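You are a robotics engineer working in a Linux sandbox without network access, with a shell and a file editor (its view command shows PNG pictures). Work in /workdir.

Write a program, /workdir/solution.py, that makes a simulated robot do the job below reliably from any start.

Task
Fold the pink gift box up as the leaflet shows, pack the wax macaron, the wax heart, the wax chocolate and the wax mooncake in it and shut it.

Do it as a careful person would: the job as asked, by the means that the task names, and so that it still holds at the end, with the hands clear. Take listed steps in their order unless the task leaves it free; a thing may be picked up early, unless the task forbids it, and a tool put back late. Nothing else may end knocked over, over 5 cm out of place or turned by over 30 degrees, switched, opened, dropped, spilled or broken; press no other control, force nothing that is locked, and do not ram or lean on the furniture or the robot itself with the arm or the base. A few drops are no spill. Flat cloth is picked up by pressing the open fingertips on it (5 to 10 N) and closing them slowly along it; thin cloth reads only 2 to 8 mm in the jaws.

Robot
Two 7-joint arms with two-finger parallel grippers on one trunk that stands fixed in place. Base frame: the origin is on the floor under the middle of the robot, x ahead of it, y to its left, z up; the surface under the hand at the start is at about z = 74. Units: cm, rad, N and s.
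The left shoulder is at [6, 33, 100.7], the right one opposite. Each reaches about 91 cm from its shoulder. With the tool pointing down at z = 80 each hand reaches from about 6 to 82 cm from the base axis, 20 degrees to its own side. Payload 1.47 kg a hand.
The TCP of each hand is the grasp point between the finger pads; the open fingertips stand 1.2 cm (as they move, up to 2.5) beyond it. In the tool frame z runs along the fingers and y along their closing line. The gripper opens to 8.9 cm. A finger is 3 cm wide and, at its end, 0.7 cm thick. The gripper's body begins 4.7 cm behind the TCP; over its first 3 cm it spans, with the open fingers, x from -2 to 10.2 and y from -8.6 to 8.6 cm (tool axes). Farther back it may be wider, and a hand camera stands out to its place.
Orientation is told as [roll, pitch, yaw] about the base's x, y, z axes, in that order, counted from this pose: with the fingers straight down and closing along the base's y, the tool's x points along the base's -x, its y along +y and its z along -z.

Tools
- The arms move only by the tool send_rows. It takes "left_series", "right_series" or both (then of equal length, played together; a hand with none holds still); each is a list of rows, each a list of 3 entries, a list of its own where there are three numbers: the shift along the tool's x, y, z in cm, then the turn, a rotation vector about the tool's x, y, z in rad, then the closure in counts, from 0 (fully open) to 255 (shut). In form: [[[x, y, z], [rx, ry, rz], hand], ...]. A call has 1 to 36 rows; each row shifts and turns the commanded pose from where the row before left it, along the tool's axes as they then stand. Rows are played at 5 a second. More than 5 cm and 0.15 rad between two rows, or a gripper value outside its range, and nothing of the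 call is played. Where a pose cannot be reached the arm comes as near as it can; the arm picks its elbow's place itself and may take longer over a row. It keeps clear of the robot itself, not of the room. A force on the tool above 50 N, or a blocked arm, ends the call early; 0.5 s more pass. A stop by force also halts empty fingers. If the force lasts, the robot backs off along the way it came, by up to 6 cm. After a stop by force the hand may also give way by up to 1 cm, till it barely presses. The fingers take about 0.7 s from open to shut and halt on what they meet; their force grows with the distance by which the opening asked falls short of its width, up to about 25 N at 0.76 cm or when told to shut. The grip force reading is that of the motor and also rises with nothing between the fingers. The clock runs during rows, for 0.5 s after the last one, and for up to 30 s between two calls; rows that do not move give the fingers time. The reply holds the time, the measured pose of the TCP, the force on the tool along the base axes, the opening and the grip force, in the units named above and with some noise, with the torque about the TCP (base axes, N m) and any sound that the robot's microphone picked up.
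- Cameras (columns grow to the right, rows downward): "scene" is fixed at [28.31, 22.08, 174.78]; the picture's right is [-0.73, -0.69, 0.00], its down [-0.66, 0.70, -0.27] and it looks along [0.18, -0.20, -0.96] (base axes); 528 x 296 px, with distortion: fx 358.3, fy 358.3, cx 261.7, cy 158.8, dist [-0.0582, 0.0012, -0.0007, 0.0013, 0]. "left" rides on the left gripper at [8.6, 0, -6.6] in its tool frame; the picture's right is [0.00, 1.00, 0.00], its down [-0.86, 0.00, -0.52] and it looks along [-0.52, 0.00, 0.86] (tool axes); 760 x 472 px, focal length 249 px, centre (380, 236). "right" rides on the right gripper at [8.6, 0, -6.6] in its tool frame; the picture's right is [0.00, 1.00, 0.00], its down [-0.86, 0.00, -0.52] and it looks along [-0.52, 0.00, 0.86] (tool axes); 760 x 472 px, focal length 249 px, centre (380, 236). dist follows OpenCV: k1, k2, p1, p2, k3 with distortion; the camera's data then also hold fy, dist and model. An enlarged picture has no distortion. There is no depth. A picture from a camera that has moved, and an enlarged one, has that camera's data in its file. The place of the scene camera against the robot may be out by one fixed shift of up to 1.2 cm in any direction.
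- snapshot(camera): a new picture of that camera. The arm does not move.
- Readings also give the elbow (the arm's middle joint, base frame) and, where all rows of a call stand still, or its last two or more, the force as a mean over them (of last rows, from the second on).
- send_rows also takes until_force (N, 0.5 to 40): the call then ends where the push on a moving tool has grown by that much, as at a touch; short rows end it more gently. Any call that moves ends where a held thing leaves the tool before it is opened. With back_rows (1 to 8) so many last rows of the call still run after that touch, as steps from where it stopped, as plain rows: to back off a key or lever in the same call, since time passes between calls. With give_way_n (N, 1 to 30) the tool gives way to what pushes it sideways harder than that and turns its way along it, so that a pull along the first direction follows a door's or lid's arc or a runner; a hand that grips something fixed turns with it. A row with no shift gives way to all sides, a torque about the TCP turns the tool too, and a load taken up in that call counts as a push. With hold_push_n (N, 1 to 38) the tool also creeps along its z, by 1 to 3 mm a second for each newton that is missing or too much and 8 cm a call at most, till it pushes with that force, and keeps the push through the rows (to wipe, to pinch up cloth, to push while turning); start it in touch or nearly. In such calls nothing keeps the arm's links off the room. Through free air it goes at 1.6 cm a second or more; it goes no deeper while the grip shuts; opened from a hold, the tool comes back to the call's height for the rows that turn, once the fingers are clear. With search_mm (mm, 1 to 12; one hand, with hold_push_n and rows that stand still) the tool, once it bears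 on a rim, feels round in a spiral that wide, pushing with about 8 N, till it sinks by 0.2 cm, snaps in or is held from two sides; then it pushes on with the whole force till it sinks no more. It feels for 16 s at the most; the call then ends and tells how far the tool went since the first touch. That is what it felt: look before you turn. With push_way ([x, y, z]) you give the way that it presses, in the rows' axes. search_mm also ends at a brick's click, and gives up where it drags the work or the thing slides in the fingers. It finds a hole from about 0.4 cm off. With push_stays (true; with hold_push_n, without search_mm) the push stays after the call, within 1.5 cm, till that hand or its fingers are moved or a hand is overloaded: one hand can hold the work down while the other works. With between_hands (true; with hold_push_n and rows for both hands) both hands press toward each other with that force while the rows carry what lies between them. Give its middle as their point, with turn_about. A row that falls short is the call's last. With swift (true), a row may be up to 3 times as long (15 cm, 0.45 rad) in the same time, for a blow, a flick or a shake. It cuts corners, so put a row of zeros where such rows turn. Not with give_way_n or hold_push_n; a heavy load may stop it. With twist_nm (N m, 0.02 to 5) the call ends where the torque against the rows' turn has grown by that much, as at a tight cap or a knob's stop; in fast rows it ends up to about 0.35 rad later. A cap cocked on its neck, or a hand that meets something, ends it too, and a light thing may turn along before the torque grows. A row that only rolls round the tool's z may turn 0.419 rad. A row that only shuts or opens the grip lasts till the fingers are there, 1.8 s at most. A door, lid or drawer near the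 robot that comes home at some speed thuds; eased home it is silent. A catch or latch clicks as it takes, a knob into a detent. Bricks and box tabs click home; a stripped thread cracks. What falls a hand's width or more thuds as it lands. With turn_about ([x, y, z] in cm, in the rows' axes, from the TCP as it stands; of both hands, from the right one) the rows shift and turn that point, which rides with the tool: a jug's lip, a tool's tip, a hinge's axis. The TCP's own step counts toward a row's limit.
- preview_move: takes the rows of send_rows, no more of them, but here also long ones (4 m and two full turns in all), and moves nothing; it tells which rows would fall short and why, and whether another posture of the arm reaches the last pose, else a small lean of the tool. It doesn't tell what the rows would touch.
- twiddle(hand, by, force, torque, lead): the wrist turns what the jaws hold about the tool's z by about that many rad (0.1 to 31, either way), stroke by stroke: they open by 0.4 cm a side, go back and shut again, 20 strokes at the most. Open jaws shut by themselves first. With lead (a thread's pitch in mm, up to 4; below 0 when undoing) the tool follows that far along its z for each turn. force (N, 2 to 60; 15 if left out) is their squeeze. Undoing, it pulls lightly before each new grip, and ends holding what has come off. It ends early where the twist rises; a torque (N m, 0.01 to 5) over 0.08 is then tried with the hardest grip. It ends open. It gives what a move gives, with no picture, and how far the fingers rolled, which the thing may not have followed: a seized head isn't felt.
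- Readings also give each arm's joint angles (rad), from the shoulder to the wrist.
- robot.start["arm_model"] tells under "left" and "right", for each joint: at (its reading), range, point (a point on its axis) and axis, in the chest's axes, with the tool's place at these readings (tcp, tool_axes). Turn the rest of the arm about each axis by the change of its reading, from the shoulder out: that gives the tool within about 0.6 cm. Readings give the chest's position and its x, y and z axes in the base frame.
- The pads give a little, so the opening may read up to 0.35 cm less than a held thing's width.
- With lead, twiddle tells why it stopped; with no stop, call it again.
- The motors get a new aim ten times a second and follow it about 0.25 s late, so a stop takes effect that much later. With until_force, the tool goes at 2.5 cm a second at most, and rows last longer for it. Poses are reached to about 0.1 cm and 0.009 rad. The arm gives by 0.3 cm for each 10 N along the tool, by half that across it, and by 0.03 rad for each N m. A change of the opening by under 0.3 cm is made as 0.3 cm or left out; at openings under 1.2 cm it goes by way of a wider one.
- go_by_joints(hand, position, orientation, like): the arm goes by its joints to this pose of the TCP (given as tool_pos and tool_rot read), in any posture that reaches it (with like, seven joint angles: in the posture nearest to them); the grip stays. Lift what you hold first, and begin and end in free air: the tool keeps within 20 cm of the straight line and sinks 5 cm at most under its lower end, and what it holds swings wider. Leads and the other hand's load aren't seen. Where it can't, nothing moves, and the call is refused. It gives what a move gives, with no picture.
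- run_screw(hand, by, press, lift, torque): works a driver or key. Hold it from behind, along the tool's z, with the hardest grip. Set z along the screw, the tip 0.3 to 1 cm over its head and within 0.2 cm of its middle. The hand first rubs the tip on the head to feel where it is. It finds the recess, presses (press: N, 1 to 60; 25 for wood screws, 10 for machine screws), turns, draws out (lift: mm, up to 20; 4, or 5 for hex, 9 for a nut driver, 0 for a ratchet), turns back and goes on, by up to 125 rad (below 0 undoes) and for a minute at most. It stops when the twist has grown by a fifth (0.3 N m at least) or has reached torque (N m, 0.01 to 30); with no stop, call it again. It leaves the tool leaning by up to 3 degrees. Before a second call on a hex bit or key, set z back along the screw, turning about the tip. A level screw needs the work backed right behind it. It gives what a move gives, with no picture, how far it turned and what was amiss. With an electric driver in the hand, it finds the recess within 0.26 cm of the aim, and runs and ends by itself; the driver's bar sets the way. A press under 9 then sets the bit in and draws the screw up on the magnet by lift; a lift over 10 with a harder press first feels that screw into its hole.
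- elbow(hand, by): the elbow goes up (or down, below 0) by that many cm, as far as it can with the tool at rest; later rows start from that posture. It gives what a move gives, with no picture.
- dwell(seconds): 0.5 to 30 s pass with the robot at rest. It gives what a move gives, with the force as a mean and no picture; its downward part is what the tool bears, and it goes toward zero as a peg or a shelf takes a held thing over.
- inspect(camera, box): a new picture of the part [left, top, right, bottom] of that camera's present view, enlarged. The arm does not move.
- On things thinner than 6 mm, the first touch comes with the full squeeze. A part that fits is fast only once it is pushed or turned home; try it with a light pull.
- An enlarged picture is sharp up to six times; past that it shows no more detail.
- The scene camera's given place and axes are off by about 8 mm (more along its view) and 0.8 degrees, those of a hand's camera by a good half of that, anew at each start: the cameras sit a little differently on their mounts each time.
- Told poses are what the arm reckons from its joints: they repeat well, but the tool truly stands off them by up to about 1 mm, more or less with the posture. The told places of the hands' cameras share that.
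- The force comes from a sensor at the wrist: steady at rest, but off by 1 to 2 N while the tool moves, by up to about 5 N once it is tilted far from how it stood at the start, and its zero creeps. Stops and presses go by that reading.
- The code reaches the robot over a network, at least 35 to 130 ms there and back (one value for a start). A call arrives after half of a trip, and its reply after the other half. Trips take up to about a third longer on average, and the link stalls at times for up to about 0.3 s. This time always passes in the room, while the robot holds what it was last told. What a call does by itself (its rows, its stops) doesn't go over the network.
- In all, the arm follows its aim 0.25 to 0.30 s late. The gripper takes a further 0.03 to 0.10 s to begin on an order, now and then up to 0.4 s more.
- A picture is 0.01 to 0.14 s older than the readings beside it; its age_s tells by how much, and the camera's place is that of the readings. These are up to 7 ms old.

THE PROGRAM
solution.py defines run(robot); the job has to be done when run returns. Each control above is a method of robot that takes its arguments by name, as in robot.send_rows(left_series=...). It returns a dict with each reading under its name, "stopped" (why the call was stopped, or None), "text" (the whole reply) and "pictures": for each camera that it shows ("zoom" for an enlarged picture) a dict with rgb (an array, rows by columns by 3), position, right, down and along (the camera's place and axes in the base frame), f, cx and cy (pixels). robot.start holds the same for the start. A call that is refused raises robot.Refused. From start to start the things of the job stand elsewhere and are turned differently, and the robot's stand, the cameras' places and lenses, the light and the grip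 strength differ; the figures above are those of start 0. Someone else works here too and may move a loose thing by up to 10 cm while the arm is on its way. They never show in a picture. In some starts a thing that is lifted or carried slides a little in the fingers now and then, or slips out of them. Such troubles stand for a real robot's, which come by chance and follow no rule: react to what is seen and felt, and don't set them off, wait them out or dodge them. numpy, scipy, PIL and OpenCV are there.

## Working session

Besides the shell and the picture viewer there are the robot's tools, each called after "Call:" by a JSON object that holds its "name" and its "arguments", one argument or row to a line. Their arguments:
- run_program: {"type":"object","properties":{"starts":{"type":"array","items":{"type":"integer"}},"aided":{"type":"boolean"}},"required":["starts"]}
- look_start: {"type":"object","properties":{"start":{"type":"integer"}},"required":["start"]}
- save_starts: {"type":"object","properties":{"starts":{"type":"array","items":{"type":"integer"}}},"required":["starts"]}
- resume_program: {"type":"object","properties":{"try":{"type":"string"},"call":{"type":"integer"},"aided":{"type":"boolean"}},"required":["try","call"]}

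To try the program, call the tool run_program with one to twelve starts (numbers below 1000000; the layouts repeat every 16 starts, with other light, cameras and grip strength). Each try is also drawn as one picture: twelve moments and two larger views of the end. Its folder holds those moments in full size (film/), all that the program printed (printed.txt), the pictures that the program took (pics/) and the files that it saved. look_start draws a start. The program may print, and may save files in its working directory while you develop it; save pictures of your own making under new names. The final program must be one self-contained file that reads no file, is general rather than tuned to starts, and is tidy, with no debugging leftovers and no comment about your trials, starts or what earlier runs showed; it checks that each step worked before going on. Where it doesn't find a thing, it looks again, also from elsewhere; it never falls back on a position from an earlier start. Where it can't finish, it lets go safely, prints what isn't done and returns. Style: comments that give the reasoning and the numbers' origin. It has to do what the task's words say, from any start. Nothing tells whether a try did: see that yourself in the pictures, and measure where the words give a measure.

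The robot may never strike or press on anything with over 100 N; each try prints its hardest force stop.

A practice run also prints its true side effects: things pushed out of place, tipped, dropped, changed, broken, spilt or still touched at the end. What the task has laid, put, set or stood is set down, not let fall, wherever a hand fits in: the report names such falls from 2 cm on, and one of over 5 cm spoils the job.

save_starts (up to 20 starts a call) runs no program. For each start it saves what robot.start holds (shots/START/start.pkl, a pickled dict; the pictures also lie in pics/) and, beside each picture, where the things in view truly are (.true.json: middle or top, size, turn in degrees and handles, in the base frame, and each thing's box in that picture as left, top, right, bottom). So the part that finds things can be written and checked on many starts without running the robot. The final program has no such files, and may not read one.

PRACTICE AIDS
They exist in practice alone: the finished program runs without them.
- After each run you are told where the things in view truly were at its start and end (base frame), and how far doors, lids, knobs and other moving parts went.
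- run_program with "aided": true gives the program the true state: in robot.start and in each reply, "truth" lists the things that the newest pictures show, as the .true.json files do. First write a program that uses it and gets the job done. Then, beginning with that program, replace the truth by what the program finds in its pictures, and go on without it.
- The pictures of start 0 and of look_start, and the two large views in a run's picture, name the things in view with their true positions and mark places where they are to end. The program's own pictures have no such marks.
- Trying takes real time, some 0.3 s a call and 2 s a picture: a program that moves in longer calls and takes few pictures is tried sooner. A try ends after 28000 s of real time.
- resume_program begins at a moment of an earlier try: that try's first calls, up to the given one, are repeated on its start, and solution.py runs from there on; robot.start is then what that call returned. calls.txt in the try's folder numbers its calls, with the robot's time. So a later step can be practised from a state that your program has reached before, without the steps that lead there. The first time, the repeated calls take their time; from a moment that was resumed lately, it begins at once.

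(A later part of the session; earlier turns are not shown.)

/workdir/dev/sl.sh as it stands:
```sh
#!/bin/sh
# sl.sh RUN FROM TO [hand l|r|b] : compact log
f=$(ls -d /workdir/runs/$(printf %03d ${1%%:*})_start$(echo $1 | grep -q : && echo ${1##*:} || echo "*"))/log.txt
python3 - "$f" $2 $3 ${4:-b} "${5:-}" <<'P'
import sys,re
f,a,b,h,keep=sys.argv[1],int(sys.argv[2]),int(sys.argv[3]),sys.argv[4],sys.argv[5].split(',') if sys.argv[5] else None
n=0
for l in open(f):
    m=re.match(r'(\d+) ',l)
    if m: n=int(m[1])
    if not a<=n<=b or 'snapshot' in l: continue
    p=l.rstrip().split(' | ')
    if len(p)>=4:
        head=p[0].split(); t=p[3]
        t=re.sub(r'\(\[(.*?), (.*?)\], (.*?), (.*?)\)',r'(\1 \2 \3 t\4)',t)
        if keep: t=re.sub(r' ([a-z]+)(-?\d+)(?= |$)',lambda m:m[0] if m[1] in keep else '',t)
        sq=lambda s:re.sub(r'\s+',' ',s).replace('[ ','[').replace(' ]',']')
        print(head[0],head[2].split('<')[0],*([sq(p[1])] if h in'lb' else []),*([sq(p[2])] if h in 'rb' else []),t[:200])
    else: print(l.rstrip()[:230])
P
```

```bash
cd /workdir; sh dev/sl.sh 88:21 255 292 l fw,wt,iw,fs,ns,ffe,nfe | sed 's/(.*t0)//' ; echo; sh dev/sl.sh 88:19 315 356 l fw,wt,iw,fs,ns,ffe,nfe | sed 's/(.*t0)//'
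```

```text
255 bear_down:732 l [0. -12.01 12.02] F[0. 0. -0.2] w0.00  fw47 wt12 ns77 nfe90 fs77 ffe89
256 bear_down:732 l [0.01 -12.01 12.02] F[0.1 0.1 -0.2] w0.00  fw47 wt12 ns77 nfe90 fs77 ffe89
257 bear_down:732 l [0. -12.01 12.02] F[0. 0. -0.2] w0.00  fw47 wt12 ns77 nfe90 fs77 ffe89
258 roll_front:1416 l [-10.43 -1.97 3.02] F[-0.3 0.2 -0.2] w0.00  fw47 wt12 ns77 nfe90 fs77 ffe89
259 roll_front:1417 l [-8.84 -2.13 3.09] F[-7. -0.7 -2.3] w0.00  fw46 wt12 ns77 nfe90 fs92 ffe88
260 roll_front:1418 l [-10.47 -2.01 10.07] F[-0.2 0. -0.5] w0.00  fw46 wt12 ns77 nfe90 fs86 ffe88
261 roll_front:1416 l [10.6 -1.96 2.99] F[0. -0.1 -0.3] w0.00  fw46 wt12 ns77 nfe90 fs86 ffe88
262 roll_front:1417 l [8.79 -2. 2.96] F[6.2 -0.6 2.] w0.00  fw46 wt12 ns92 nfe90 fs86 ffe88
263 roll_front:1418 l [10.49 -2. 10.07] F[-0.1 0. -0.3] w0.00  fw46 wt12 ns87 nfe90 fs86 ffe88
264 roll_front:1420 l [-0.02 -14.06 11.] F[0. -0.2 -0.4] w0.00  fw46 wt12 ns87 nfe90 fs86 ffe88
look 265 roll_front:1421 s0.79 [47.46 -0.2   0.91] err [-0.04 -0.   -0.09]
266 roll_front:1426 l [0.05 -13.15 8.09] F[0.4 0.3 -0.4] w2.48  fw46 wt12 ns87 nfe90 fs86 ffe88
267 roll_front:1427 l [0.05 -8.27 6.54] F[0.5 -0.7 -0.3] w2.48  fw68 wt14 iw2 ns87 nfe90 fs86 ffe88
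268 roll_front:1428 l [0.11 -5.97 6.82] F[0.2 -0.9 0.6] w5.00  fw85 wt16 iw3 ns87 nfe90 fs86 ffe89
269 roll_front:1433 l [-0.01 -4.27 7.33] F[0.3 -1.9 -0.3] w4.96  fw91 wt23 iw6 ns87 nfe90 fs86 ffe90
270 roll_front:1433 l [-0.01 -3.46 6.96] F[-1.5 -2.9 1.7] w5.00  fw91 wt31 iw10 ns87 nfe90 fs86 ffe90
271 roll_front:1433 l [-0. -2.86 6.18] F[-0.1 -3. 2.4] w5.00  fw91 wt45 iw12 ns87 nfe91 fs86 ffe91
272 roll_front:1433 l [0.02 -2.39 5.27] F[-0.1 -2.5 2.6] w4.73  fw91 wt61 iw12 ns87 nfe91 fs86 ffe93
273 roll_front:1433 l [0.01 -2.07 4.43] F[-0.6 -2.2 2.6] w4.35  fw91 wt74 iw12 ns88 nfe91 fs87 ffe94
274 roll_front:1433 l [0.05 -2.15 3.61] F[0.4 -1.2 2.7] w4.15  fw91 wt88 iw10 ns89 nfe90 fs89 ffe94
275 roll_front:1433 l [0.01 -2.46 2.91] F[0.8 -1.1 3.8] w3.54  fw91 wt98 iw14 ns90 nfe90 fs90 ffe93
276 roll_front:1433 l [0.03 -2.7 2.53] F[1.2 -1.8 5.1] w3.26  fw91 wt98 iw22 ns90 nfe90 fs90 ffe92
277 roll_front:1433 l [0.05 -3.02 2.3] F[-0.2 -0.6 0.7] w2.96  fw91 wt98 iw30 ns90 nfe90 fs90 ffe91 stopped in row 1 (left hand): the held thing left the tool; the commanded pose is now the measured one
##   ! 277 roll_front:1433 stopped in row 1 (left hand): the held thing left the tool; the commanded pose is now the measured one
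278 bear_down:732 l [-0.03 -3.08 2.32] F[-0.9 0. 0.1] w2.96  fw91 wt98 iw30 ns90 nfe90 fs90 ffe90
279 bear_down:732 l [0.04 -3.04 2.32] F[-1.1 -0.1 0.2] w2.96  fw91 wt98 iw30 ns90 nfe90 fs90 ffe90
280 bear_down:732 l [0.03 -3.04 2.32] F[-1.2 -0.1 0.2] w2.96  fw91 wt98 iw30 ns90 nfe90 fs90 ffe90
281 bear_down:732 l [0.04 -3.04 2.32] F[-1.4 0. 0.1] w2.96  fw91 wt98 iw30 ns90 nfe90 fs90 ffe90
282 roll_front:1433 l [-0. -3.11 2.16] F[1.9 -1.3 6.3] w2.89  fw91 wt98 iw34 ns90 nfe90 fs90 ffe90
283 roll_front:1437 l [-0.07 -3.43 1.69] F[0.9 0.5 5.5] w2.55  fw91 wt98 iw45 ns90 nfe90 fs90 ffe90
284 roll_front:1437 l [-0.13 -3.4 1.27] F[-0.4 0.4 -0.3] w2.58  fw91 wt98 iw50 ns90 nfe90 fs90 ffe90 stopped in row 1 (left hand): the held thing left the tool; the commanded pose is now the measured one
##   ! 284 roll_front:1437 stopped in row 1 (left hand): the held thing left the tool; the commanded pose is now the measured one
285 bear_down:732 l [-0.16 -3.44 1.28] F[-0.8 0.3 -0.5] w2.58  fw90 wt98 iw50 ns90 nfe90 fs90 ffe90
286 bear_down:732 l [-0.15 -3.44 1.29] F[-1.1 0. -0.4] w2.58  fw90 wt98 iw50 ns90 nfe90 fs90 ffe90
287 bear_down:732 l [-0.14 -3.44 1.29] F[-1. -0.2 -0.2] w2.58  fw90 wt98 iw50 ns90 nfe90 fs90 ffe90
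288 bear_down:732 l [-0.13 -3.44 1.29] F[-1.2 -0.2 -0.2] w2.58  fw90 wt98 iw50 ns90 nfe90 fs90 ffe90
289 roll_front:1437 l [-0.12 -3.44 1.22] F[-0.4 -0.9 4.8] w2.55  fw90 wt98 iw51 ns90 nfe90 fs90 ffe90
290 roll_front:1437 l [-0.14 -3.45 0.8] F[-0.5 -0.9 4.7] w2.55  fw90 wt98 iw55 ns90 nfe90 fs90 ffe90
291 roll_front:1437 l [-0.14 -3.79 0.73] F[-1. 0.6 4.8] w2.41  fw89 wt97 iw58 ns90 nfe90 fs90 ffe90
292 roll_front:1437 l [-0.13 -4.09 0.74] F[-0.8 1.3 4.8] w2.24  fw88 wt94 iw65 ns90 nfe89 fs89 ffe89

315 bear_down:732 l [-0. -12.03 12.05] F[0.1 -0.3 0.3] w0.00  fw46 ns78 nfe90 fs77 ffe88
316 bear_down:732 l [-0. -12.03 12.05] F[0.2 -0.3 0.3] w0.00  fw46 ns78 nfe90 fs77 ffe88
317 bear_down:732 l [-0. -12.03 12.05] F[0.2 -0.1 0.1] w0.00  fw46 ns78 nfe90 fs77 ffe88
318 roll_front:1416 l [-10.45 -1.97 3.07] F[-0.1 -0.1 0.1] w0.00  fw46 wt12 ns78 nfe90 fs77 ffe88
319 roll_front:1417 l [-8.83 -2.23 3.08] F[-8.5 -1.5 -1.] w0.00  fw46 wt12 ns78 nfe90 fs92 ffe88
320 roll_front:1418 l [-10.46 -1.95 10.04] F[0.2 -0.4 0.] w0.00  fw46 wt12 ns78 nfe90 fs84 ffe88
321 roll_front:1416 l [10.47 -1.97 3.07] F[0.2 -0.7 0.3] w0.00  fw46 wt12 ns78 nfe90 fs84 ffe88
322 roll_front:1417 l [8.8 -1.91 3.12] F[6.6 -1.7 2.9] w0.00  fw46 wt12 ns92 nfe90 fs84 ffe88
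323 roll_front:1418 l [10.59 -1.88 9.99] F[0.2 -0.6 0.3] w0.00  fw46 wt12 ns88 nfe90 fs84 ffe88
324 roll_front:1420 l [0.03 -13.91 11.06] F[0.4 -0.3 0.4] w0.00  fw46 wt12 ns88 nfe90 fs84 ffe88
look 325 roll_front:1421 s0.79 [57.5  -3.92  1.2 ] err [ 0.   -0.02  0.2 ]
326 roll_front:1426 l [0.01 -13.12 8.17] F[0.3 2.6 -0.1] w2.48  fw46 wt12 ns88 nfe90 fs84 ffe88
327 roll_front:1427 l [0.03 -8.24 6.64] F[0.4 1.4 1.3] w2.53  fw68 wt14 iw2 ns88 nfe90 fs84 ffe88
328 roll_front:1428 l [0.07 -5.91 6.82] F[-0.4 1.4 0.5] w4.99  fw86 wt16 iw3 ns88 nfe90 fs84 ffe89
329 roll_front:1433 l [0.12 -4.12 7.38] F[0.8 0.2 0.2] w4.99  fw91 wt24 iw7 ns88 nfe90 fs84 ffe91
330 roll_front:1433 l [0.05 -3.44 6.85] F[0.3 -0.6 2.] w4.99  fw91 wt32 iw11 ns88 nfe92 fs84 ffe92
331 roll_front:1433 l [0.04 -2.74 6.14] F[0.3 -0.4 2.2] w5.04  fw91 wt46 iw12 ns87 nfe93 fs84 ffe93
332 roll_front:1433 l [0.04 -2.29 5.3] F[0.1 -0.4 2.4] w4.76  fw91 wt61 iw12 ns87 nfe94 fs85 ffe96
333 roll_front:1433 l [0.05 -2.14 4.29] F[0.2 -0.7 2.9] w4.37  fw91 wt76 iw12 ns87 nfe95 fs87 ffe97
334 roll_front:1433 l [0.06 -2.16 3.59] F[0.6 -1.5 3.1] w3.91  fw91 wt88 iw12 ns89 nfe95 fs89 ffe96
335 roll_front:1433 l [0.02 -2.39 2.95] F[1. -1.8 4.7] w3.63  fw91 wt96 iw15 ns90 nfe94 fs90 ffe95
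336 roll_front:1433 l [0.03 -2.64 2.52] F[1.2 -2.5 5.8] w3.40  fw91 wt98 iw21 ns91 nfe94 fs91 ffe94
337 roll_front:1433 l [0.06 -2.99 2.32] F[1.3 -2.6 7.9] w3.08  fw91 wt98 iw28 ns91 nfe94 fs91 ffe94
338 roll_front:1437 l [-0. -3.37 1.92] F[0.6 -1.2 1.5] w2.69  fw91 wt98 iw40 ns91 nfe93 fs91 ffe93 stopped in row 1 (left hand): the held thing left the tool; the commanded pose is now the measured one
##   ! 338 roll_front:1437 stopped in row 1 (left hand): the held thing left the tool; the commanded pose is now the measured one
339 bear_down:732 l [-0.07 -3.41 1.92] F[-0.2 -0.8 0.5] w2.69  fw91 wt98 iw40 ns91 nfe92 fs91 ffe92
340 bear_down:732 l [-0.04 -3.38 1.92] F[-0.8 -0.8 0.1] w2.69  fw91 wt98 iw40 ns91 nfe92 fs91 ffe92
341 bear_down:732 l [-0.03 -3.37 1.93] F[-1. -0.7 -0.2] w2.69  fw91 wt98 iw40 ns91 nfe91 fs91 ffe91
342 bear_down:732 l [-0.03 -3.37 1.93] F[-1. -0.8 -0.1] w2.69  fw91 wt98 iw40 ns91 nfe91 fs91 ffe91
343 bear_down:732 l [-0.03 -3.37 1.93] F[-0.9 -0.7 0.1] w2.69  fw91 wt98 iw40 ns91 nfe90 fs91 ffe90
344 roll_front:1437 l [-0.12 -3.4 1.75] F[1.5 -1.7 6.9] w2.65  fw91 wt99 iw43 ns91 nfe90 fs91 ffe90
345 roll_front:1437 l [-0.15 -3.41 1.32] F[0.1 -1.1 5.7] w2.65  fw91 wt99 iw48 ns91 nfe90 fs91 ffe90
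346 roll_front:1437 l [-0.17 -3.41 0.92] F[0.3 -1.5 5.8] w2.65  fw91 wt99 iw52 ns91 nfe90 fs91 ffe90
347 roll_front:1437 l [-0.19 -3.72 0.74] F[-0.8 0.3 3.6] w2.44  fw90 wt98 iw56 ns91 nfe90 fs91 ffe90
348 roll_front:1437 l [-0.18 -4.02 0.76] F[-1.6 1.1 3.9] w2.32  fw88 wt97 iw60 ns91 nfe89 fs91 ffe89
349 roll_front:1437 l [-0.19 -4.37 0.78] F[-1. 1.4 4.8] w2.05  fw88 wt88 iw74 ns89 nfe89 fs89 ffe89
350 roll_front:1437 l [-0.2 -4.72 0.85] F[-1.2 2.6 4.4] w1.77  fw88 wt80 iw87 ns89 nfe89 fs88 ffe89
351 roll_front:1437 l [-0.19 -5.01 0.83] F[-2.8 4.9 3.9] w1.56  fw89 wt75 iw95 ns89 nfe89 fs88 ffe89
352 roll_front:1441 l [-0.06 -0.99 0.94] F[0.2 -0.3 -0.1] w8.88  fw89 wt80 iw98 ns89 nfe90 fs88 ffe90
## Trying again, since the inner wall is wedged between the jaws
353 rise:700 l [-0.08 -0.99 0.93] F[0.3 -0.7 -0.3] w8.88  fw89 wt81 iw98 ns89 nfe90 fs88 ffe90 heard: click, click
354 grip:649 l [-0.08 -0.99 0.92] F[0.3 -0.8 -0.1] w8.88  fw89 wt81 iw98 ns89 nfe90 fs88 ffe90
355 let_go:1775 l [-0.02 -1.05 6.91] F[0.3 -0.6 0.1] w8.88  fw89 wt81 iw98 ns89 nfe90 fs88 ffe90
356 let_go:1775 l [-0.03 -1.02 6.94] F[0.2 -0.5 -0.1] w8.88  fw89 wt81 iw98 ns89 nfe90 fs88 ffe90
```

```bash
cd /workdir; cat src/c_box.py | head -120
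```

```text
# ---------------------------------------------------------------------------- the box

def mirrored(half):
    return half + [(-u, v) for u, v in reversed(half)]


def blank_panels():
    """name: (parent, point on its crease, way from the crease into the panel, outline).

    All in the flat blank's u and v, measured in enlarged pictures of it.
    """
    panels = {
        "base": (None, None, None, mirrored([(7.65, -5.9), (7.65, 5.9)])),
        "front wall": ("base", (0, -5.9), (0, -1), mirrored([(7.8, -5.9), (7.8, -9.8)])),
        "wall top": ("front wall", (0, -9.8), (0, -1), mirrored([(7.4, -9.8), (7.4, -10.5)])),
        "inner wall": ("wall top", (0, -10.5), (0, -1), mirrored(
            [(7.4, -10.5), (7.15, -14.2), (5.9, -14.2), (5.8, -14.5), (2.7, -14.5), (2.6, -14.2)])),
        "back wall": ("base", (0, 5.9), (0, 1), mirrored([(7.7, 5.9), (7.7, 9.8)])),
        "lid": ("back wall", (0, 9.8), (0, 1), mirrored([(7.25, 9.8), (7.25, 20.65)])),
        "flap": ("lid", (0, 20.65), (0, 1), mirrored([(6.8, 20.65), (5.6, 23.8)])),
    }
    wing = [(7.25, 10.4), (7.9, 10.55), (8.5, 11.0), (9.15, 11.75), (9.75, 12.65), (10.37, 13.95),
            (10.37, 18.85), (7.25, 20.05)]
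    for name, s in (("near", 1), ("far", -1)):
        side = [(7.65, -5.6), (11.6, -5.6), (11.6, 5.6), (7.65, 5.6)]
        panels[name + " side"] = ("base", (s * 7.65, 0), (s, 0), [(s * u, v) for u, v in side])
        panels[name + " wing"] = ("lid", (s * 7.25, 0), (s, 0), [(s * u, v) for u, v in wing])
        for end, e, tip in (("back", 1, 10.3), ("front", -1, 10.6)):
            ear = [(7.97, 5.6), (11.42, 5.6), (11.42, tip - 2.05), (10.45, tip), (7.97, tip)]
            panels[f"{name} {end} ear"] = (
                name + " side", (0, e * 5.6), (0, e), [(s * u, e * v) for u, v in ear])
    return panels


PANELS = blank_panels()
NAMES = list(PANELS)
HALF = 0.15  # half the card's thickness; the creases lie in its middle


class Blank:
    """The flat blank as a raster of panel numbers, with points along its panels' edges."""

    CELL, CORNER = 0.05, vec(-13, -16)

    def __init__(self):
        self.raster = np.full((820, 520), -1, np.int16)
        for number, panel in enumerate(PANELS.values()):
            outline = np.round((np.array(panel[3]) - self.CORNER) / self.CELL).astype(np.int32)
            cv2.fillPoly(self.raster, [outline], number)
        rows = []
        for number, panel in enumerate(PANELS.values()):
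            outline = np.array(panel[3], float)
            sense = np.sign(cv2.contourArea(np.float32(outline), oriented=True))
            for a, b in zip(outline, np.roll(outline, -1, 0)):
                count = int(norm(b - a) / 0.45)
                outward = sense * unit([b[1] - a[1], a[0] - b[0]])
                rows += [[number, *(a + (b - a) * (i + 0.5) / count), *outward] for i in range(count)]
        rows = np.array(rows)
        self.panel, self.point, self.outward = rows[:, 0].astype(int), rows[:, 1:3], rows[:, 3:]
        corners = [(n, *corner) for n, panel in enumerate(PANELS.values()) for corner in panel[3]]
        self.corner_panel, self.corner = np.int32(corners)[:, 0], np.array(corners)[:, 1:]
        self.cut = self.panel_at(self.point + 0.1 * self.outward) < 0
        grid = np.mgrid[-11:11.1:1.8, -13.6:24:1.8].reshape(2, -1).T
        self.inside = grid[self.panel_at(grid) >= 0]

    def panel_at(self, points):
        cells = np.round(np.clip((points - self.CORNER) / self.CELL, 0, [519, 819])).astype(int)
        return self.raster[cells[..., 1], cells[..., 0]]


BLANK = Blank()


class Box:
    """The box as it is believed to stand: place, yaw and the angle of every crease."""

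    def __init__(self, x, y, yaw):
        self.state = dict.fromkeys(NAMES[1:], 0.0) | {"x": x, "y": y, "yaw": yaw}

    def __getitem__(self, key):
        return self.state[key]

    def __setitem__(self, key, value):
        self.state[key] = float(value)

    @property
    def origin(self):
        return vec(self["x"], self["y"], TABLE)

    @property
    def axes(self):
        return turn(Z, self["yaw"])

    def to_world(self, points):
        return self.origin + np.asarray(points, float) @ self.axes.T

    def from_world(self, points):
        return (points - self.origin) @ self.axes

    def toward(self, goal, share):
        """The x, y and yaw of a place that share of the way to the goal."""
        x, y, _ = self.origin + share * (goal.origin - self.origin)
        return {"x": x, "y": y, "yaw": self["yaw"] + share * wrap(goal["yaw"] - self["yaw"])}

    def placings(self):
        """Per panel the turn and shift that take flat (u, v, off its middle) to the world."""
        placed = {"base": (self.axes, self.origin + HALF * Z)}
        for name in NAMES[1:]:
            parent, point, way, _ = PANELS[name]
            axes, shift = placed[parent]
            folded = axes @ turn(vec(way[1], -way[0], 0), self[name])
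            placed[name] = folded, shift + (axes - folded) @ vec(*point, 0)
        return tuple(map(np.array, zip(*placed.values())))

    def points(self, panel, flat, off=0.0):
        axes, shifts = self.placings()
        local = np.column_stack([flat, np.broadcast_to(off, len(flat))])
        return np.einsum("nij,nj->ni", axes[panel], local) + shifts[panel]
```

```bash
cd /workdir; for s in 16 17 18 21 22 24 30; do echo == $s; grep -n 'roll_front:14\(17\|18\)' runs/088_start$s/log.txt | head -0; n=$(grep 'roll_front:1417' runs/088_start$s/log.txt | head -1 | awk '{print $1}'); sh dev/sl.sh 88:$s $n $((n+50)) l fw,wt,iw,fs,ns | sed 's/(.*t0)//' | grep -v bear_down | grep '1417\|1418\|1437\|1444\|1445\|press' | cut -c1-130; done
```

```text
== 16
248 roll_front:1417 l [-8.77 -2.1 3.1] F[-6.7 0.1 -1.4] w0.00  fw47 wt14 ns82 fs92
249 roll_front:1418 l [-10.47 -2.04 10.08] F[-0.5 0.1 0.] w0.00  fw47 wt14 ns82 fs85
251 roll_front:1417 l [8.85 -2.06 3.01] F[7.6 -0.5 2.8] w0.00  fw47 wt14 ns92 fs85
252 roll_front:1418 l [10.53 -2.02 10.07] F[-0.5 -0.1 -0.2] w0.00  fw47 wt14 ns88 fs85
267 roll_front:1437 l [-0.08 -3.4 1.75] F[-0.2 -0.6 6.6] w2.76  fw91 wt98 iw41 ns90 fs91
268 roll_front:1437 l [-0.11 -3.41 1.28] F[-0.6 -0.1 5.9] w2.72  fw91 wt98 iw47 ns90 fs91
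269 roll_front:1437 l [-0.13 -3.44 0.83] F[-0.3 0.1 4.7] w2.72  fw91 wt98 iw51 ns90 fs91
270 roll_front:1437 l [-0.12 -3.77 0.73] F[-2.7 2.3 2.3] w2.48  fw90 wt98 iw56 ns90 fs91
271 roll_front:1437 l [-0.09 -4.1 0.76] F[-2.1 2.7 2.3] w2.32  fw88 wt97 iw60 ns90 fs90
272 roll_front:1437 l [-0.12 -4.43 0.79] F[-2.5 3.6 3.4] w2.09  fw88 wt89 iw72 ns90 fs90
273 roll_front:1437 l [-0.12 -4.8 0.83] F[-1.8 -1.4 7.6] w1.68  fw88 wt78 iw89 ns88 fs88
274 roll_front:1437 l [-0.12 -5.4 0.84] F[-0.6 2. 5.7] w0.92  fw90 wt72 iw108 ns88 fs88
275 roll_front:1445 l [-0.02 -5.51 0.5] F[-0.6 0.1 -0.1] w1.27  fw89 wt80 iw99 ns88 fs88
276 roll_front:1445 l [0. -5.51 0.5] F[-0.4 0.1 -0.1] w1.55  fw89 wt80 iw99 ns88 fs88
277 roll_front:1445 l [0.03 -5.51 0.53] F[-0.3 0. 0.1] w2.37  fw89 wt80 iw99 ns88 fs88
279 press:721 l [0. -5.54 5.84] F[-0.5 0.3 -0.1] w0.00  fw89 wt80 iw99 ns88 fs88
280 press:723 l [0.01 -5.59 4.28] F[0.5 -0.1 0.9] w0.00  fw89 wt81 iw98 ns88 fs88 heard: click, click
288 press_ridge:1462 l [0.75 -6.09 4.22] F[-0.7 0. 0.4] w0.00  fw89 wt90 iw89 ns89 fs89
== 17
223 roll_front:1417 l [-8.77 -2.06 3.08] F[-6.2 1. -2.2] w0.00  fw47 wt13 ns80 fs92
224 roll_front:1418 l [-10.53 -2.02 10.01] F[-0.3 -0.2 -0.3] w0.00  fw47 wt13 ns80 fs85
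226 roll_front:1417 l [8.86 -2.01 3.02] F[8. -1.3 2.6] w0.00  fw46 wt13 ns92 fs85
227 roll_front:1418 l [10.49 -2.02 10.07] F[-0.1 -0.1 0.] w0.00  fw46 wt13 ns88 fs85
247 roll_front:1437 l [-0.13 -3.42 1.55] F[-0.3 1.9 4.4] w2.59  fw91 wt99 iw46 ns90 fs91
248 roll_front:1437 l [-0.09 -3.39 1.02] F[-0.5 1.7 3.9] w2.65  fw91 wt98 iw51 ns90 fs91
249 roll_front:1437 l [-0.1 -3.39 0.57] F[-0.6 1.7 2.9] w2.65  fw91 wt98 iw54 ns90 fs91
250 roll_front:1437 l [-0.08 -3.73 0.6] F[-1.1 2.9 3.1] w2.48  fw89 wt97 iw59 ns90 fs91
251 roll_front:1437 l [-0.07 -4.1 0.6] F[-1.7 3.7 2.4] w2.19  fw88 wt89 iw72 ns90 fs89
252 roll_front:1437 l [-0.06 -4.54 0.67] F[0.8 1.9 5.6] w1.67  fw89 wt76 iw93 ns89 fs88
253 roll_front:1437 l [-0.07 -5.02 0.7] F[0.5 2.8 5.3] w1.11  fw90 wt70 iw107 ns89 fs88
254 roll_front:1437 l [-0.05 -5.29 0.67] F[0.9 4.2 5.1] w0.92  fw90 wt72 iw108 ns89 fs88
255 roll_front:1445 l [-0.04 -5.55 0.36] F[-0. -0.4 0.6] w1.24  fw89 wt79 iw100 ns89 fs88
256 roll_front:1445 l [-0.02 -5.56 0.35] F[-0.3 -0.2 0.2] w1.57  fw89 wt79 iw100 ns89 fs88
257 roll_front:1445 l [-0. -5.56 0.39] F[-0.3 -0.3 0.1] w2.35  fw89 wt79 iw100 ns89 fs88
259 press:721 l [-0.06 -5.57 5.68] F[-0. 0. -0.1] w0.00  fw89 wt79 iw100 ns89 fs88
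260 press:723 l [0.02 -5.56 4.33] F[-0.1 -0.3 0.2] w0.00  fw89 wt81 iw98 ns89 fs88 heard: click, click
268 press_ridge:1462 l [0.62 -5.91 4.31] F[-0.3 -0.2 -0.1] w0.00  fw89 wt90 iw88 ns89 fs89
== 18
216 roll_front:1417 l [-8.77 -2.23 3.06] F[-7.5 -0.7 -2.2] w0.00  fw46 wt14 ns81 fs92
217 roll_front:1418 l [-10.49 -2.08 10.06] F[0.1 0.1 -0.2] w0.00  fw46 wt14 ns81 fs85
219 roll_front:1417 l [8.91 -2.08 3.07] F[7.9 -0.7 2.5] w0.00  fw46 wt14 ns92 fs85
220 roll_front:1418 l [10.6 -2.09 10.02] F[-0. -0.1 -0.3] w0.00  fw46 wt14 ns88 fs85
248 roll_front:1437 l [0. -3.45 1.64] F[0.4 0.1 1.3] w2.60  fw91 wt98 iw46 ns90 fs90 stopped in row 1 (left hand): the held thing 
##   ! 248 roll_front:1437 stopped in row 1 (left hand): the held thing left the tool; the commanded pose is now the measured one
253 roll_front:1437 l [-0.05 -3.43 1.63] F[2.8 -1.7 5.8] w2.60  fw91 wt98 iw46 ns90 fs90
254 roll_front:1437 l [-0.13 -3.47 1.28] F[0.6 -1.1 6.2] w2.55  fw91 wt98 iw50 ns90 fs90
255 roll_front:1437 l [-0.19 -3.45 0.79] F[-0. -1.6 6.1] w2.55  fw91 wt98 iw54 ns90 fs90
256 roll_front:1437 l [-0.16 -3.77 0.75] F[-0.8 0.9 3.7] w2.40  fw89 wt98 iw58 ns90 fs90
257 roll_front:1437 l [-0.19 -4.05 0.75] F[-0.6 2.6 1.9] w2.27  fw88 wt95 iw62 ns90 fs90
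258 roll_front:1437 l [-0.2 -4.43 0.78] F[0.5 2.5 4.3] w1.95  fw88 wt84 iw80 ns88 fs88
259 roll_front:1437 l [-0.16 -4.94 0.82] F[0.6 1.7 6.6] w1.35  fw89 wt71 iw102 ns88 fs88
260 roll_front:1437 l [-0.18 -5.35 0.81] F[-1.3 2.5 5.] w0.93  fw90 wt71 iw109 ns88 fs88
261 roll_front:1445 l [-0.05 -5.5 0.36] F[0. 0.2 -0.2] w1.25  fw89 wt80 iw99 ns88 fs88
262 roll_front:1445 l [-0.04 -5.5 0.36] F[0. -0.1 -0.1] w1.55  fw89 wt80 iw99 ns88 fs88
263 roll_front:1445 l [-0.02 -5.5 0.39] F[0.1 0.2 -0.1] w2.35  fw89 wt80 iw99 ns88 fs88
265 press:721 l [-0.03 -5.56 5.8] F[0.1 0.1 -0.2] w0.00  fw89 wt80 iw99 ns88 fs88
266 press:723 l [-0.06 -5.59 4.3] F[-0. -0.4 0.5] w0.00  fw89 wt81 iw98 ns88 fs88 heard: click, click
== 21
259 roll_front:1417 l [-8.84 -2.13 3.09] F[-7. -0.7 -2.3] w0.00  fw46 wt12 ns77 fs92
260 roll_front:1418 l [-10.47 -2.01 10.07] F[-0.2 0. -0.5] w0.00  fw46 wt12 ns77 fs86
262 roll_front:1417 l [8.79 -2. 2.96] F[6.2 -0.6 2.] w0.00  fw46 wt12 ns92 fs86
263 roll_front:1418 l [10.49 -2. 10.07] F[-0.1 0. -0.3] w0.00  fw46 wt12 ns87 fs86
283 roll_front:1437 l [-0.07 -3.43 1.69] F[0.9 0.5 5.5] w2.55  fw91 wt98 iw45 ns90 fs90
284 roll_front:1437 l [-0.13 -3.4 1.27] F[-0.4 0.4 -0.3] w2.58  fw91 wt98 iw50 ns90 fs90 stopped in row 1 (left hand): the held th
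##   ! 284 roll_front:1437 stopped in row 1 (left hand): the held thing left the tool; the commanded pose is now the measured one
289 roll_front:1437 l [-0.12 -3.44 1.22] F[-0.4 -0.9 4.8] w2.55  fw90 wt98 iw51 ns90 fs90
290 roll_front:1437 l [-0.14 -3.45 0.8] F[-0.5 -0.9 4.7] w2.55  fw90 wt98 iw55 ns90 fs90
291 roll_front:1437 l [-0.14 -3.79 0.73] F[-1. 0.6 4.8] w2.41  fw89 wt97 iw58 ns90 fs90
292 roll_front:1437 l [-0.13 -4.09 0.74] F[-0.8 1.3 4.8] w2.24  fw88 wt94 iw65 ns90 fs89
293 roll_front:1437 l [-0.12 -4.51 0.8] F[-0.8 2. 5.1] w1.77  fw88 wt80 iw86 ns88 fs88
294 roll_front:1437 l [-0.14 -5.01 0.85] F[-1.5 1.5 5.6] w1.16  fw90 wt70 iw106 ns88 fs88
295 roll_front:1437 l [-0.1 -5.35 0.84] F[0. 2.1 6.1] w0.92  fw90 wt72 iw108 ns88 fs88
296 roll_front:1445 l [-0.01 -5.51 0.44] F[-0.1 0. -0.4] w1.22  fw89 wt80 iw99 ns88 fs88
297 roll_front:1445 l [-0. -5.51 0.44] F[-0.1 -0.1 -0.4] w1.56  fw89 wt80 iw99 ns88 fs88
298 roll_front:1445 l [0.03 -5.51 0.48] F[-0.1 0. -0.4] w2.45  fw89 wt80 iw99 ns88 fs88
300 press:721 l [-0.02 -5.61 5.82] F[-0.2 -0.1 -0.4] w0.00  fw89 wt80 iw99 ns88 fs88
301 press:723 l [0.03 -5.55 4.29] F[0.3 -0.3 0.6] w0.00  fw89 wt81 iw98 ns88 fs88 heard: click, click
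307 press_ridge:1462 l [0.53 -5.95 4.33] F[-0.3 0. 0.3] w0.00  fw89 wt89 iw90 ns89 fs89
== 22
226 roll_front:1417 l [-8.95 -2.31 3.11] F[-7.7 -1.5 -3.3] w0.00  fw47 wt12 ns78 fs92
227 roll_front:1418 l [-10.45 -2. 10.02] F[-0. -0.1 -0.6] w0.00  fw47 wt12 ns78 fs86
229 roll_front:1417 l [8.85 -2.09 3.07] F[5.8 -1.1 1.8] w0.00  fw47 wt12 ns92 fs86
230 roll_front:1418 l [10.6 -2.12 10.07] F[0.1 -0. -0.9] w0.00  fw47 wt12 ns85 fs86
250 roll_front:1437 l [0.04 -3.4 1.47] F[-0.3 -0.1 0.9] w2.69  fw89 wt97 iw48 ns90 fs90 stopped in row 1 (left hand): the held thi
##   ! 250 roll_front:1437 stopped in row 1 (left hand): the held thing left the tool; the commanded pose is now the measured one
256 roll_front:1437 l [-0. -3.43 1.48] F[0.9 0.4 2.6] w2.69  fw89 wt97 iw48 ns90 fs90
257 roll_front:1437 l [-0.09 -3.43 1.1] F[0.4 0.4 3.1] w2.62  fw89 wt98 iw52 ns90 fs90
258 roll_front:1437 l [-0.14 -3.4 0.65] F[-0.1 0.5 3.1] w2.69  fw89 wt98 iw55 ns90 fs90
259 roll_front:1437 l [-0.15 -3.77 0.58] F[-1.5 2.6 2.] w2.45  fw88 wt96 iw60 ns90 fs90
260 roll_front:1437 l [-0.13 -4.15 0.62] F[-1.3 2.5 2.1] w2.06  fw88 wt87 iw75 ns89 fs89
261 roll_front:1437 l [-0.12 -4.56 0.69] F[-0.1 1.8 3.8] w1.68  fw88 wt77 iw92 ns88 fs88
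262 roll_front:1437 l [-0.13 -5.14 0.61] F[-0.3 1.7 2.9] w0.94  fw90 wt79 iw102 ns88 fs88
263 roll_front:1437 l [-0.11 -5.33 0.63] F[-2.1 4.9 2.] w0.94  fw90 wt79 iw101 ns88 fs88
264 roll_front:1445 l [-0.07 -5.49 0.41] F[0.2 -0.2 -0.8] w1.23  fw89 wt82 iw97 ns88 fs88 heard: click, click
265 roll_front:1445 l [-0.04 -5.49 0.42] F[0.3 -0. -0.7] w1.57  fw89 wt82 iw97 ns88 fs88
266 roll_front:1445 l [-0.01 -5.49 0.46] F[0.2 -0.1 -0.8] w2.34  fw89 wt82 iw97 ns88 fs88
268 press:721 l [-0.01 -5.54 5.77] F[0.1 -0.2 -0.2] w0.00  fw89 wt82 iw97 ns88 fs88
269 press:723 l [-0.05 -5.58 4.27] F[0.1 0.1 0.6] w0.00  fw89 wt82 iw97 ns88 fs88
276 press_ridge:1462 l [0.59 -5.98 4.19] F[-0.8 0.5 1.] w0.00  fw89 wt90 iw89 ns89 fs89
== 24
280 roll_front:1417 l [-8.87 -2.3 3.09] F[-8.9 -1.1 -2.1] w0.00  fw46 wt13 ns79 fs92
281 roll_front:1418 l [-10.4 -2.1 9.97] F[-0.1 0. -0.4] w0.00  fw46 wt13 ns79 fs86
283 roll_front:1417 l [8.8 -2.03 3.06] F[5.3 -0.9 2.] w0.00  fw46 wt13 ns92 fs86
284 roll_front:1418 l [10.61 -2.05 10.12] F[-0.2 -0.2 -0.3] w0.00  fw46 wt13 ns88 fs86
299 roll_front:1437 l [0.04 -3.39 1.85] F[-0. 0.2 1.6] w2.69  fw91 wt98 iw42 ns90 fs90 stopped in row 1 (left hand): the held thin
##   ! 299 roll_front:1437 stopped in row 1 (left hand): the held thing left the tool; the commanded pose is now the measured one
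305 roll_front:1437 l [-0.03 -3.44 1.59] F[0.7 -2. 6.2] w2.69  fw91 wt98 iw44 ns90 fs90
306 roll_front:1437 l [-0.11 -3.43 1.21] F[-0.5 -2.1 6.7] w2.69  fw91 wt98 iw49 ns90 fs90
307 roll_front:1437 l [-0.09 -3.46 0.7] F[-0.7 -1.4 5.3] w2.69  fw91 wt98 iw53 ns90 fs90
308 roll_front:1437 l [-0.06 -3.77 0.66] F[-0.8 0. 4.4] w2.50  fw90 wt98 iw57 ns90 fs90
309 roll_front:1437 l [-0.04 -4.08 0.68] F[-1.7 1. 3.3] w2.38  fw88 wt96 iw62 ns90 fs90
310 roll_front:1437 l [-0.04 -4.41 0.71] F[-0.6 1.2 3.8] w2.03  fw88 wt86 iw76 ns88 fs88
311 roll_front:1437 l [-0.05 -4.82 0.75] F[1.3 0.8 6.3] w1.68  fw88 wt77 iw91 ns88 fs88
312 roll_front:1437 l [-0.06 -5.38 0.76] F[0.6 0.4 6.6] w0.97  fw90 wt73 iw107 ns88 fs88
313 roll_front:1445 l [-0.03 -5.48 0.33] F[-0. -0.1 0.1] w1.29  fw89 wt78 iw101 ns88 fs88
314 roll_front:1445 l [0.02 -5.5 0.32] F[-0.1 -0.2 -0.2] w1.56  fw89 wt79 iw100 ns88 fs88
315 roll_front:1445 l [-0.03 -5.56 0.37] F[-0. -0.2 -0.1] w2.38  fw89 wt79 iw100 ns88 fs88
317 press:721 l [-0.04 -5.49 5.75] F[0.1 -0.2 0.] w0.00  fw89 wt80 iw99 ns88 fs88
318 press:723 l [-0.03 -5.55 4.31] F[0.3 -0.2 0.6] w0.00  fw89 wt81 iw98 ns88 fs88 heard: click, click
326 press_ridge:1462 l [0.49 -5.8 4.2] F[-1.6 0.6 2.6] w0.00  fw89 wt90 iw89 ns89 fs89
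== 30
251 roll_front:1417 l [-8.82 -2.11 3.1] F[-6.8 0.1 -0.7] w0.00  fw46 wt14 ns79 fs92
252 roll_front:1418 l [-10.47 -2. 10.04] F[0. 0.1 -0.1] w0.00  fw46 wt14 ns79 fs86
254 roll_front:1417 l [8.84 -1.94 3.07] F[6.3 -0.3 2.5] w0.00  fw46 wt14 ns92 fs86
255 roll_front:1418 l [10.6 -2.02 10.07] F[0.1 -0.1 -0.3] w0.00  fw46 wt14 ns88 fs86
275 roll_front:1437 l [-0.07 -3.48 1.58] F[-0.2 0.6 1.3] w2.60  fw91 wt98 iw46 ns90 fs90 stopped in row 1 (left hand): the held th
##   ! 275 roll_front:1437 stopped in row 1 (left hand): the held thing left the tool; the commanded pose is now the measured one
280 roll_front:1437 l [-0.1 -3.47 1.59] F[0.9 -1.9 5.3] w2.64  fw90 wt98 iw46 ns90 fs90
281 roll_front:1437 l [-0.16 -3.5 1.28] F[0.5 -2.5 6.7] w2.60  fw91 wt98 iw49 ns90 fs90
282 roll_front:1437 l [-0.19 -3.5 0.88] F[-0.1 -2.2 6.4] w2.60  fw91 wt98 iw53 ns90 fs90
283 roll_front:1437 l [-0.2 -3.83 0.77] F[0.1 -0.6 6.2] w2.44  fw90 wt98 iw57 ns90 fs90
284 roll_front:1437 l [-0.2 -4.1 0.78] F[-1.3 -0.2 6.6] w2.29  fw88 wt96 iw61 ns90 fs90
285 roll_front:1437 l [-0.18 -4.46 0.81] F[0.1 0.3 6.2] w2.05  fw88 wt87 iw75 ns89 fs89
286 roll_front:1437 l [-0.19 -4.92 0.86] F[-0.1 1. 6.8] w1.52  fw89 wt74 iw96 ns88 fs88
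287 roll_front:1437 l [-0.18 -5.4 0.87] F[0. 0.6 6.9] w0.92  fw90 wt72 iw108 ns88 fs88
288 roll_front:1445 l [-0.04 -5.51 0.42] F[-0.2 0.2 0.2] w1.23  fw89 wt78 iw101 ns88 fs88
289 roll_front:1445 l [-0.02 -5.51 0.43] F[-0.2 0.1 0.2] w1.56  fw89 wt78 iw100 ns88 fs88
290 roll_front:1445 l [-0.07 -5.47 0.4] F[-0.2 0.1 0.4] w2.35  fw89 wt79 iw100 ns88 fs88
292 press:721 l [-0.02 -5.49 5.78] F[0. 0.3 0.3] w0.00  fw89 wt79 iw100 ns88 fs88
293 press:723 l [-0.04 -5.5 4.35] F[0.2 -0.2 0.4] w0.00  fw89 wt81 iw98 ns88 fs88 heard: click, click
300 press_ridge:1462 l [0.54 -5.83 4.23] F[-1.2 0.5 2.4] w0.00  fw89 wt91 iw88 ns89 fs89
```

```bash
cd /workdir; sh dev/sl.sh 88:25 232 292 l fw,wt,iw,fs,ns,ffe,nfe | sed 's/(.*t0)//' | grep -v bear_down | cut -c1-150
```

```text
232 rise:700 l [-0.12 -0.29 2.21] F[1. 4.2 15.7] w8.44  fw94 wt31 iw67 ns81 nfe116 fs81 ffe114
233 grip:649 l [-0.12 -0.34 2.16] F[0.7 4.3 15.5] w8.48  fw93 wt32 iw67 ns82 nfe115 fs81 ffe114
234 let_go:1775 l [0.05 -1.01 7.02] F[-0.1 -0.3 0.1] w8.88  fw64 wt27 iw42 ns82 nfe89 fs82 ffe89
235 let_go:1775 l [0.06 -1.01 7.02] F[-0.3 -0.4 -0.1] w8.88  fw64 wt26 iw42 ns82 nfe89 fs82 ffe89
236 rise:700 l [0.1 -1.04 9.91] F[-0.5 0. -0.2] w8.88  fw54 wt23 iw37 ns82 nfe89 fs82 ffe89
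237 rise:700 l [0.14 -5.47 12.05] F[-0. -0.2 -0.1] w8.88  fw54 wt23 iw37 ns82 nfe89 fs82 ffe89
238 swing:706 l [0.01 -8.04 13.15] F[-0.2 0.2 -0.2] w8.88  fw54 wt23 iw37 ns82 nfe89 fs82 ffe89
239 swing:710 l [-0.04 -8.01 11.97] F[-0.2 0.2 -0.3] w0.00  fw54 wt23 iw37 ns82 nfe89 fs82 ffe89
240 rise:700 l [-0.03 -8.02 11.98] F[0. 0.3 -0.3] w0.00  fw54 wt23 iw37 ns82 nfe89 fs82 ffe89
241 rise:700 l [-0.04 -8.01 11.97] F[-0.2 0.4 -0.3] w0.00  fw54 wt23 iw37 ns82 nfe89 fs82 ffe89
242 swing:706 l [-0.04 -8.01 11.97] F[-0.2 0.3 -0.1] w0.00  fw54 wt23 iw37 ns82 nfe89 fs82 ffe89
## look 244 stand_by:954 s0.96 [49.59 -4.62  1.23] err [ 0.09 -0.22  0.23] fw52/54 wt43/23 iw15/37
245 slide:985 l [0.02 0.98 2.96] F[0.1 -0.1 0.] w0.00  fw54 iw37 ns82 fs82 ffe89
246 slide:989 l [0.05 0.99 0.2] F[-0.5 0.5 0.3] w0.00  fw54 ns82 nfe89 fs82 ffe89
247 slide:989 l [0.03 0.99 0.2] F[-0.4 0.3 -0.1] w0.00  fw54 ns82 nfe89 fs82 ffe89
248 slide:994 l [0.05 1.06 0.19] F[1.2 0.9 7.6] w0.00  fw53 iw37 ns82 nfe89 fs82 ffe89
249 slide:996 l [0.04 1.05 0.19] F[1.5 1.4 6.7] w0.00  fw53 iw37 ns82 nfe89 fs82 ffe89
250 slide:997 l [0.03 1. 9.85] F[-0.5 0.2 -0.1] w0.00  fw53 wt23 iw37 ns82 nfe89 ffe89
251 rise:700 l [-0.05 -0.61 12.02] F[0. 0.3 0.1] w0.00  fw53 wt23 iw37 ns82 nfe89 ffe89
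252 swing:706 l [0.01 -7.9 11.97] F[-0.3 0.2 -0.2] w0.00  fw53 wt23 iw37 nfe89 ffe89
253 rise:700 l [0.01 -7.92 11.97] F[-0.2 0.3 -0.1] w0.00  fw53 wt23 iw37 ns82 nfe89 fs82 ffe89
254 swing:706 l [0.01 -7.9 11.98] F[-0.2 0.1 -0.2] w0.00  fw53 wt23 iw37 ns82 nfe89 ffe89
look 256 stand_by:954<settle:1049 s0.94 [50.25  0.31 -0.27] err [ 0.05 -0.19 -0.27]
257 swing:706 l [0. -11.93 11.98] F[-0.1 0.4 -0.2] w0.00  fw53 wt23 iw37 nfe89 ffe89
258 swing:706 l [0.02 -11.9 11.97] F[-0.1 0.3 0.] w0.00  fw53 wt23 iw37 nfe89 fs82 ffe89
look 259 hold_base:1259<roll_front:1413 s0.90 [50.31  0.13 -0.07] err [ 0.11 -0.37 -0.07]
260 press:721 l [0.04 -12.09 11.97] F[-0.2 0.5 -0.2] w0.00  fw53 wt23 iw37 ns82 nfe89 fs82 ffe89
261 press:723 l [0.04 -12.09 11.97] F[-0.2 0.3 -0.1] w0.00  fw53 wt23 iw37 ns82 nfe89 fs82 ffe89
268 roll_front:1416 l [-10.53 -2.06 3.15] F[-0.1 0. -0.1] w0.00  fw53 wt23 iw37 ns82 nfe89 fs82 ffe88
269 roll_front:1417 l [-8.5 -2.08 3.13] F[-0.9 0.2 2.6] w0.00  fw53 wt23 iw37 ns82 nfe89 fs90 ffe88
270 roll_front:1418 l [-10.46 -2.11 10.04] F[-0.4 0.3 -0.3] w0.00  fw53 wt23 iw37 ns82 nfe89 fs70 ffe88
271 roll_front:1416 l [10.58 -2.12 3.07] F[-0.4 0.5 0.] w0.00  fw53 wt23 iw37 ns82 nfe89 fs70 ffe88
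272 roll_front:1417 l [8.52 -2.06 3.16] F[0.3 1. 1.2] w0.00  fw53 wt23 iw37 ns91 nfe89 fs70 ffe88
273 roll_front:1418 l [10.55 -2.04 10.21] F[-0.1 0.2 -0.3] w0.00  fw53 wt23 iw37 ns87 nfe89 fs70 ffe88
274 roll_front:1420 l [0.01 -14.13 11.08] F[-0.1 0.2 -0.3] w0.00  fw53 wt23 iw37 ns87 nfe89 fs70 ffe88
look 275 roll_front:1421 s0.78 [50.37  0.26 -0.19] err [ 0.07 -0.24 -0.19]
276 roll_front:1426 l [0.06 -13.22 8.24] F[0.1 0.4 -0.5] w2.48  fw53 wt23 iw37 ns87 nfe89 fs70 ffe88
277 roll_front:1427 l [0.06 -8.31 6.66] F[-0.3 0.2 -0.2] w2.48  fw53 wt23 iw37 ns87 nfe89 fs70 ffe88
278 roll_front:1428 l [0.03 -6.07 6.85] F[0. 0.1 -0.6] w5.00  fw53 wt23 iw37 ns87 nfe89 fs70 ffe88
279 roll_front:1433 l [0.08 -4.31 7.43] F[-0.5 -1. -0.4] w5.00  fw68 wt23 iw37 ns87 nfe89 fs70 ffe88
280 roll_front:1433 l [0.04 -3.53 6.9] F[-0.4 -1.7 0.] w5.04  fw78 wt23 iw37 ns87 nfe89 fs70 ffe88
281 roll_front:1433 l [0.02 -2.97 6.39] F[1.6 -4.5 5.8] w5.20  fw86 wt20 iw37 ns87 nfe89 fs70 ffe88
282 roll_front:1433 l [0.02 -2.55 5.49] F[1.3 -4.2 6.3] w5.00  fw86 wt23 iw48 ns87 nfe89 fs70 ffe91
283 roll_front:1433 l [0.01 -2.29 4.52] F[-0.3 -2.1 3.1] w4.76  fw88 wt23 iw60 ns87 nfe89 fs71 ffe98
284 roll_front:1433 l [0.02 -2.26 3.85] F[0.2 -1.4 3.7] w4.48  fw89 wt17 iw70 ns87 nfe89 fs72 ffe100
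285 roll_front:1433 l [-0.01 -2.67 3.09] F[1.2 -3.1 5.4] w4.16  fw86 wt17 iw75 ns87 nfe89 fs73 ffe96
286 roll_front:1433 l [-0.01 -2.86 2.65] F[0. -1.5 4.7] w3.96  fw87 wt15 iw80 ns87 nfe89 fs74 ffe97
287 roll_front:1433 l [-0.01 -3.05 2.59] F[2. -0.9 9.7] w3.96  fw88 wt15 iw80 ns87 nfe89 fs74 ffe97
288 roll_front:1437 l [-0.03 -3.2 2.43] F[4. -1.1 15.9] w3.96  fw88 wt15 iw80 ns87 nfe89 fs74 ffe97
289 roll_front:1441 l [0.04 -1.12 1.14] F[-1.9 0.6 1.2] w8.88  fw55 wt25 iw50 ns87 nfe89 fs74 ffe89
## Trying again, since the inner wall is wedged between the jaws
290 rise:700 l [0.08 -1.1 1.04] F[-0.2 -0.1 0.3] w8.88  fw53 wt26 iw52 ns87 nfe89 fs74 ffe89
291 grip:649 l [0.05 -1.09 1.08] F[-0.1 0. 0.2] w8.88  fw53 wt26 iw51 ns87 nfe89 fs74 ffe89
292 let_go:1775 l [0.11 -1.07 7.06] F[-0.3 0. -0.4] w8.88  fw53 wt23 iw44 ns87 nfe89 fs74 ffe89
```

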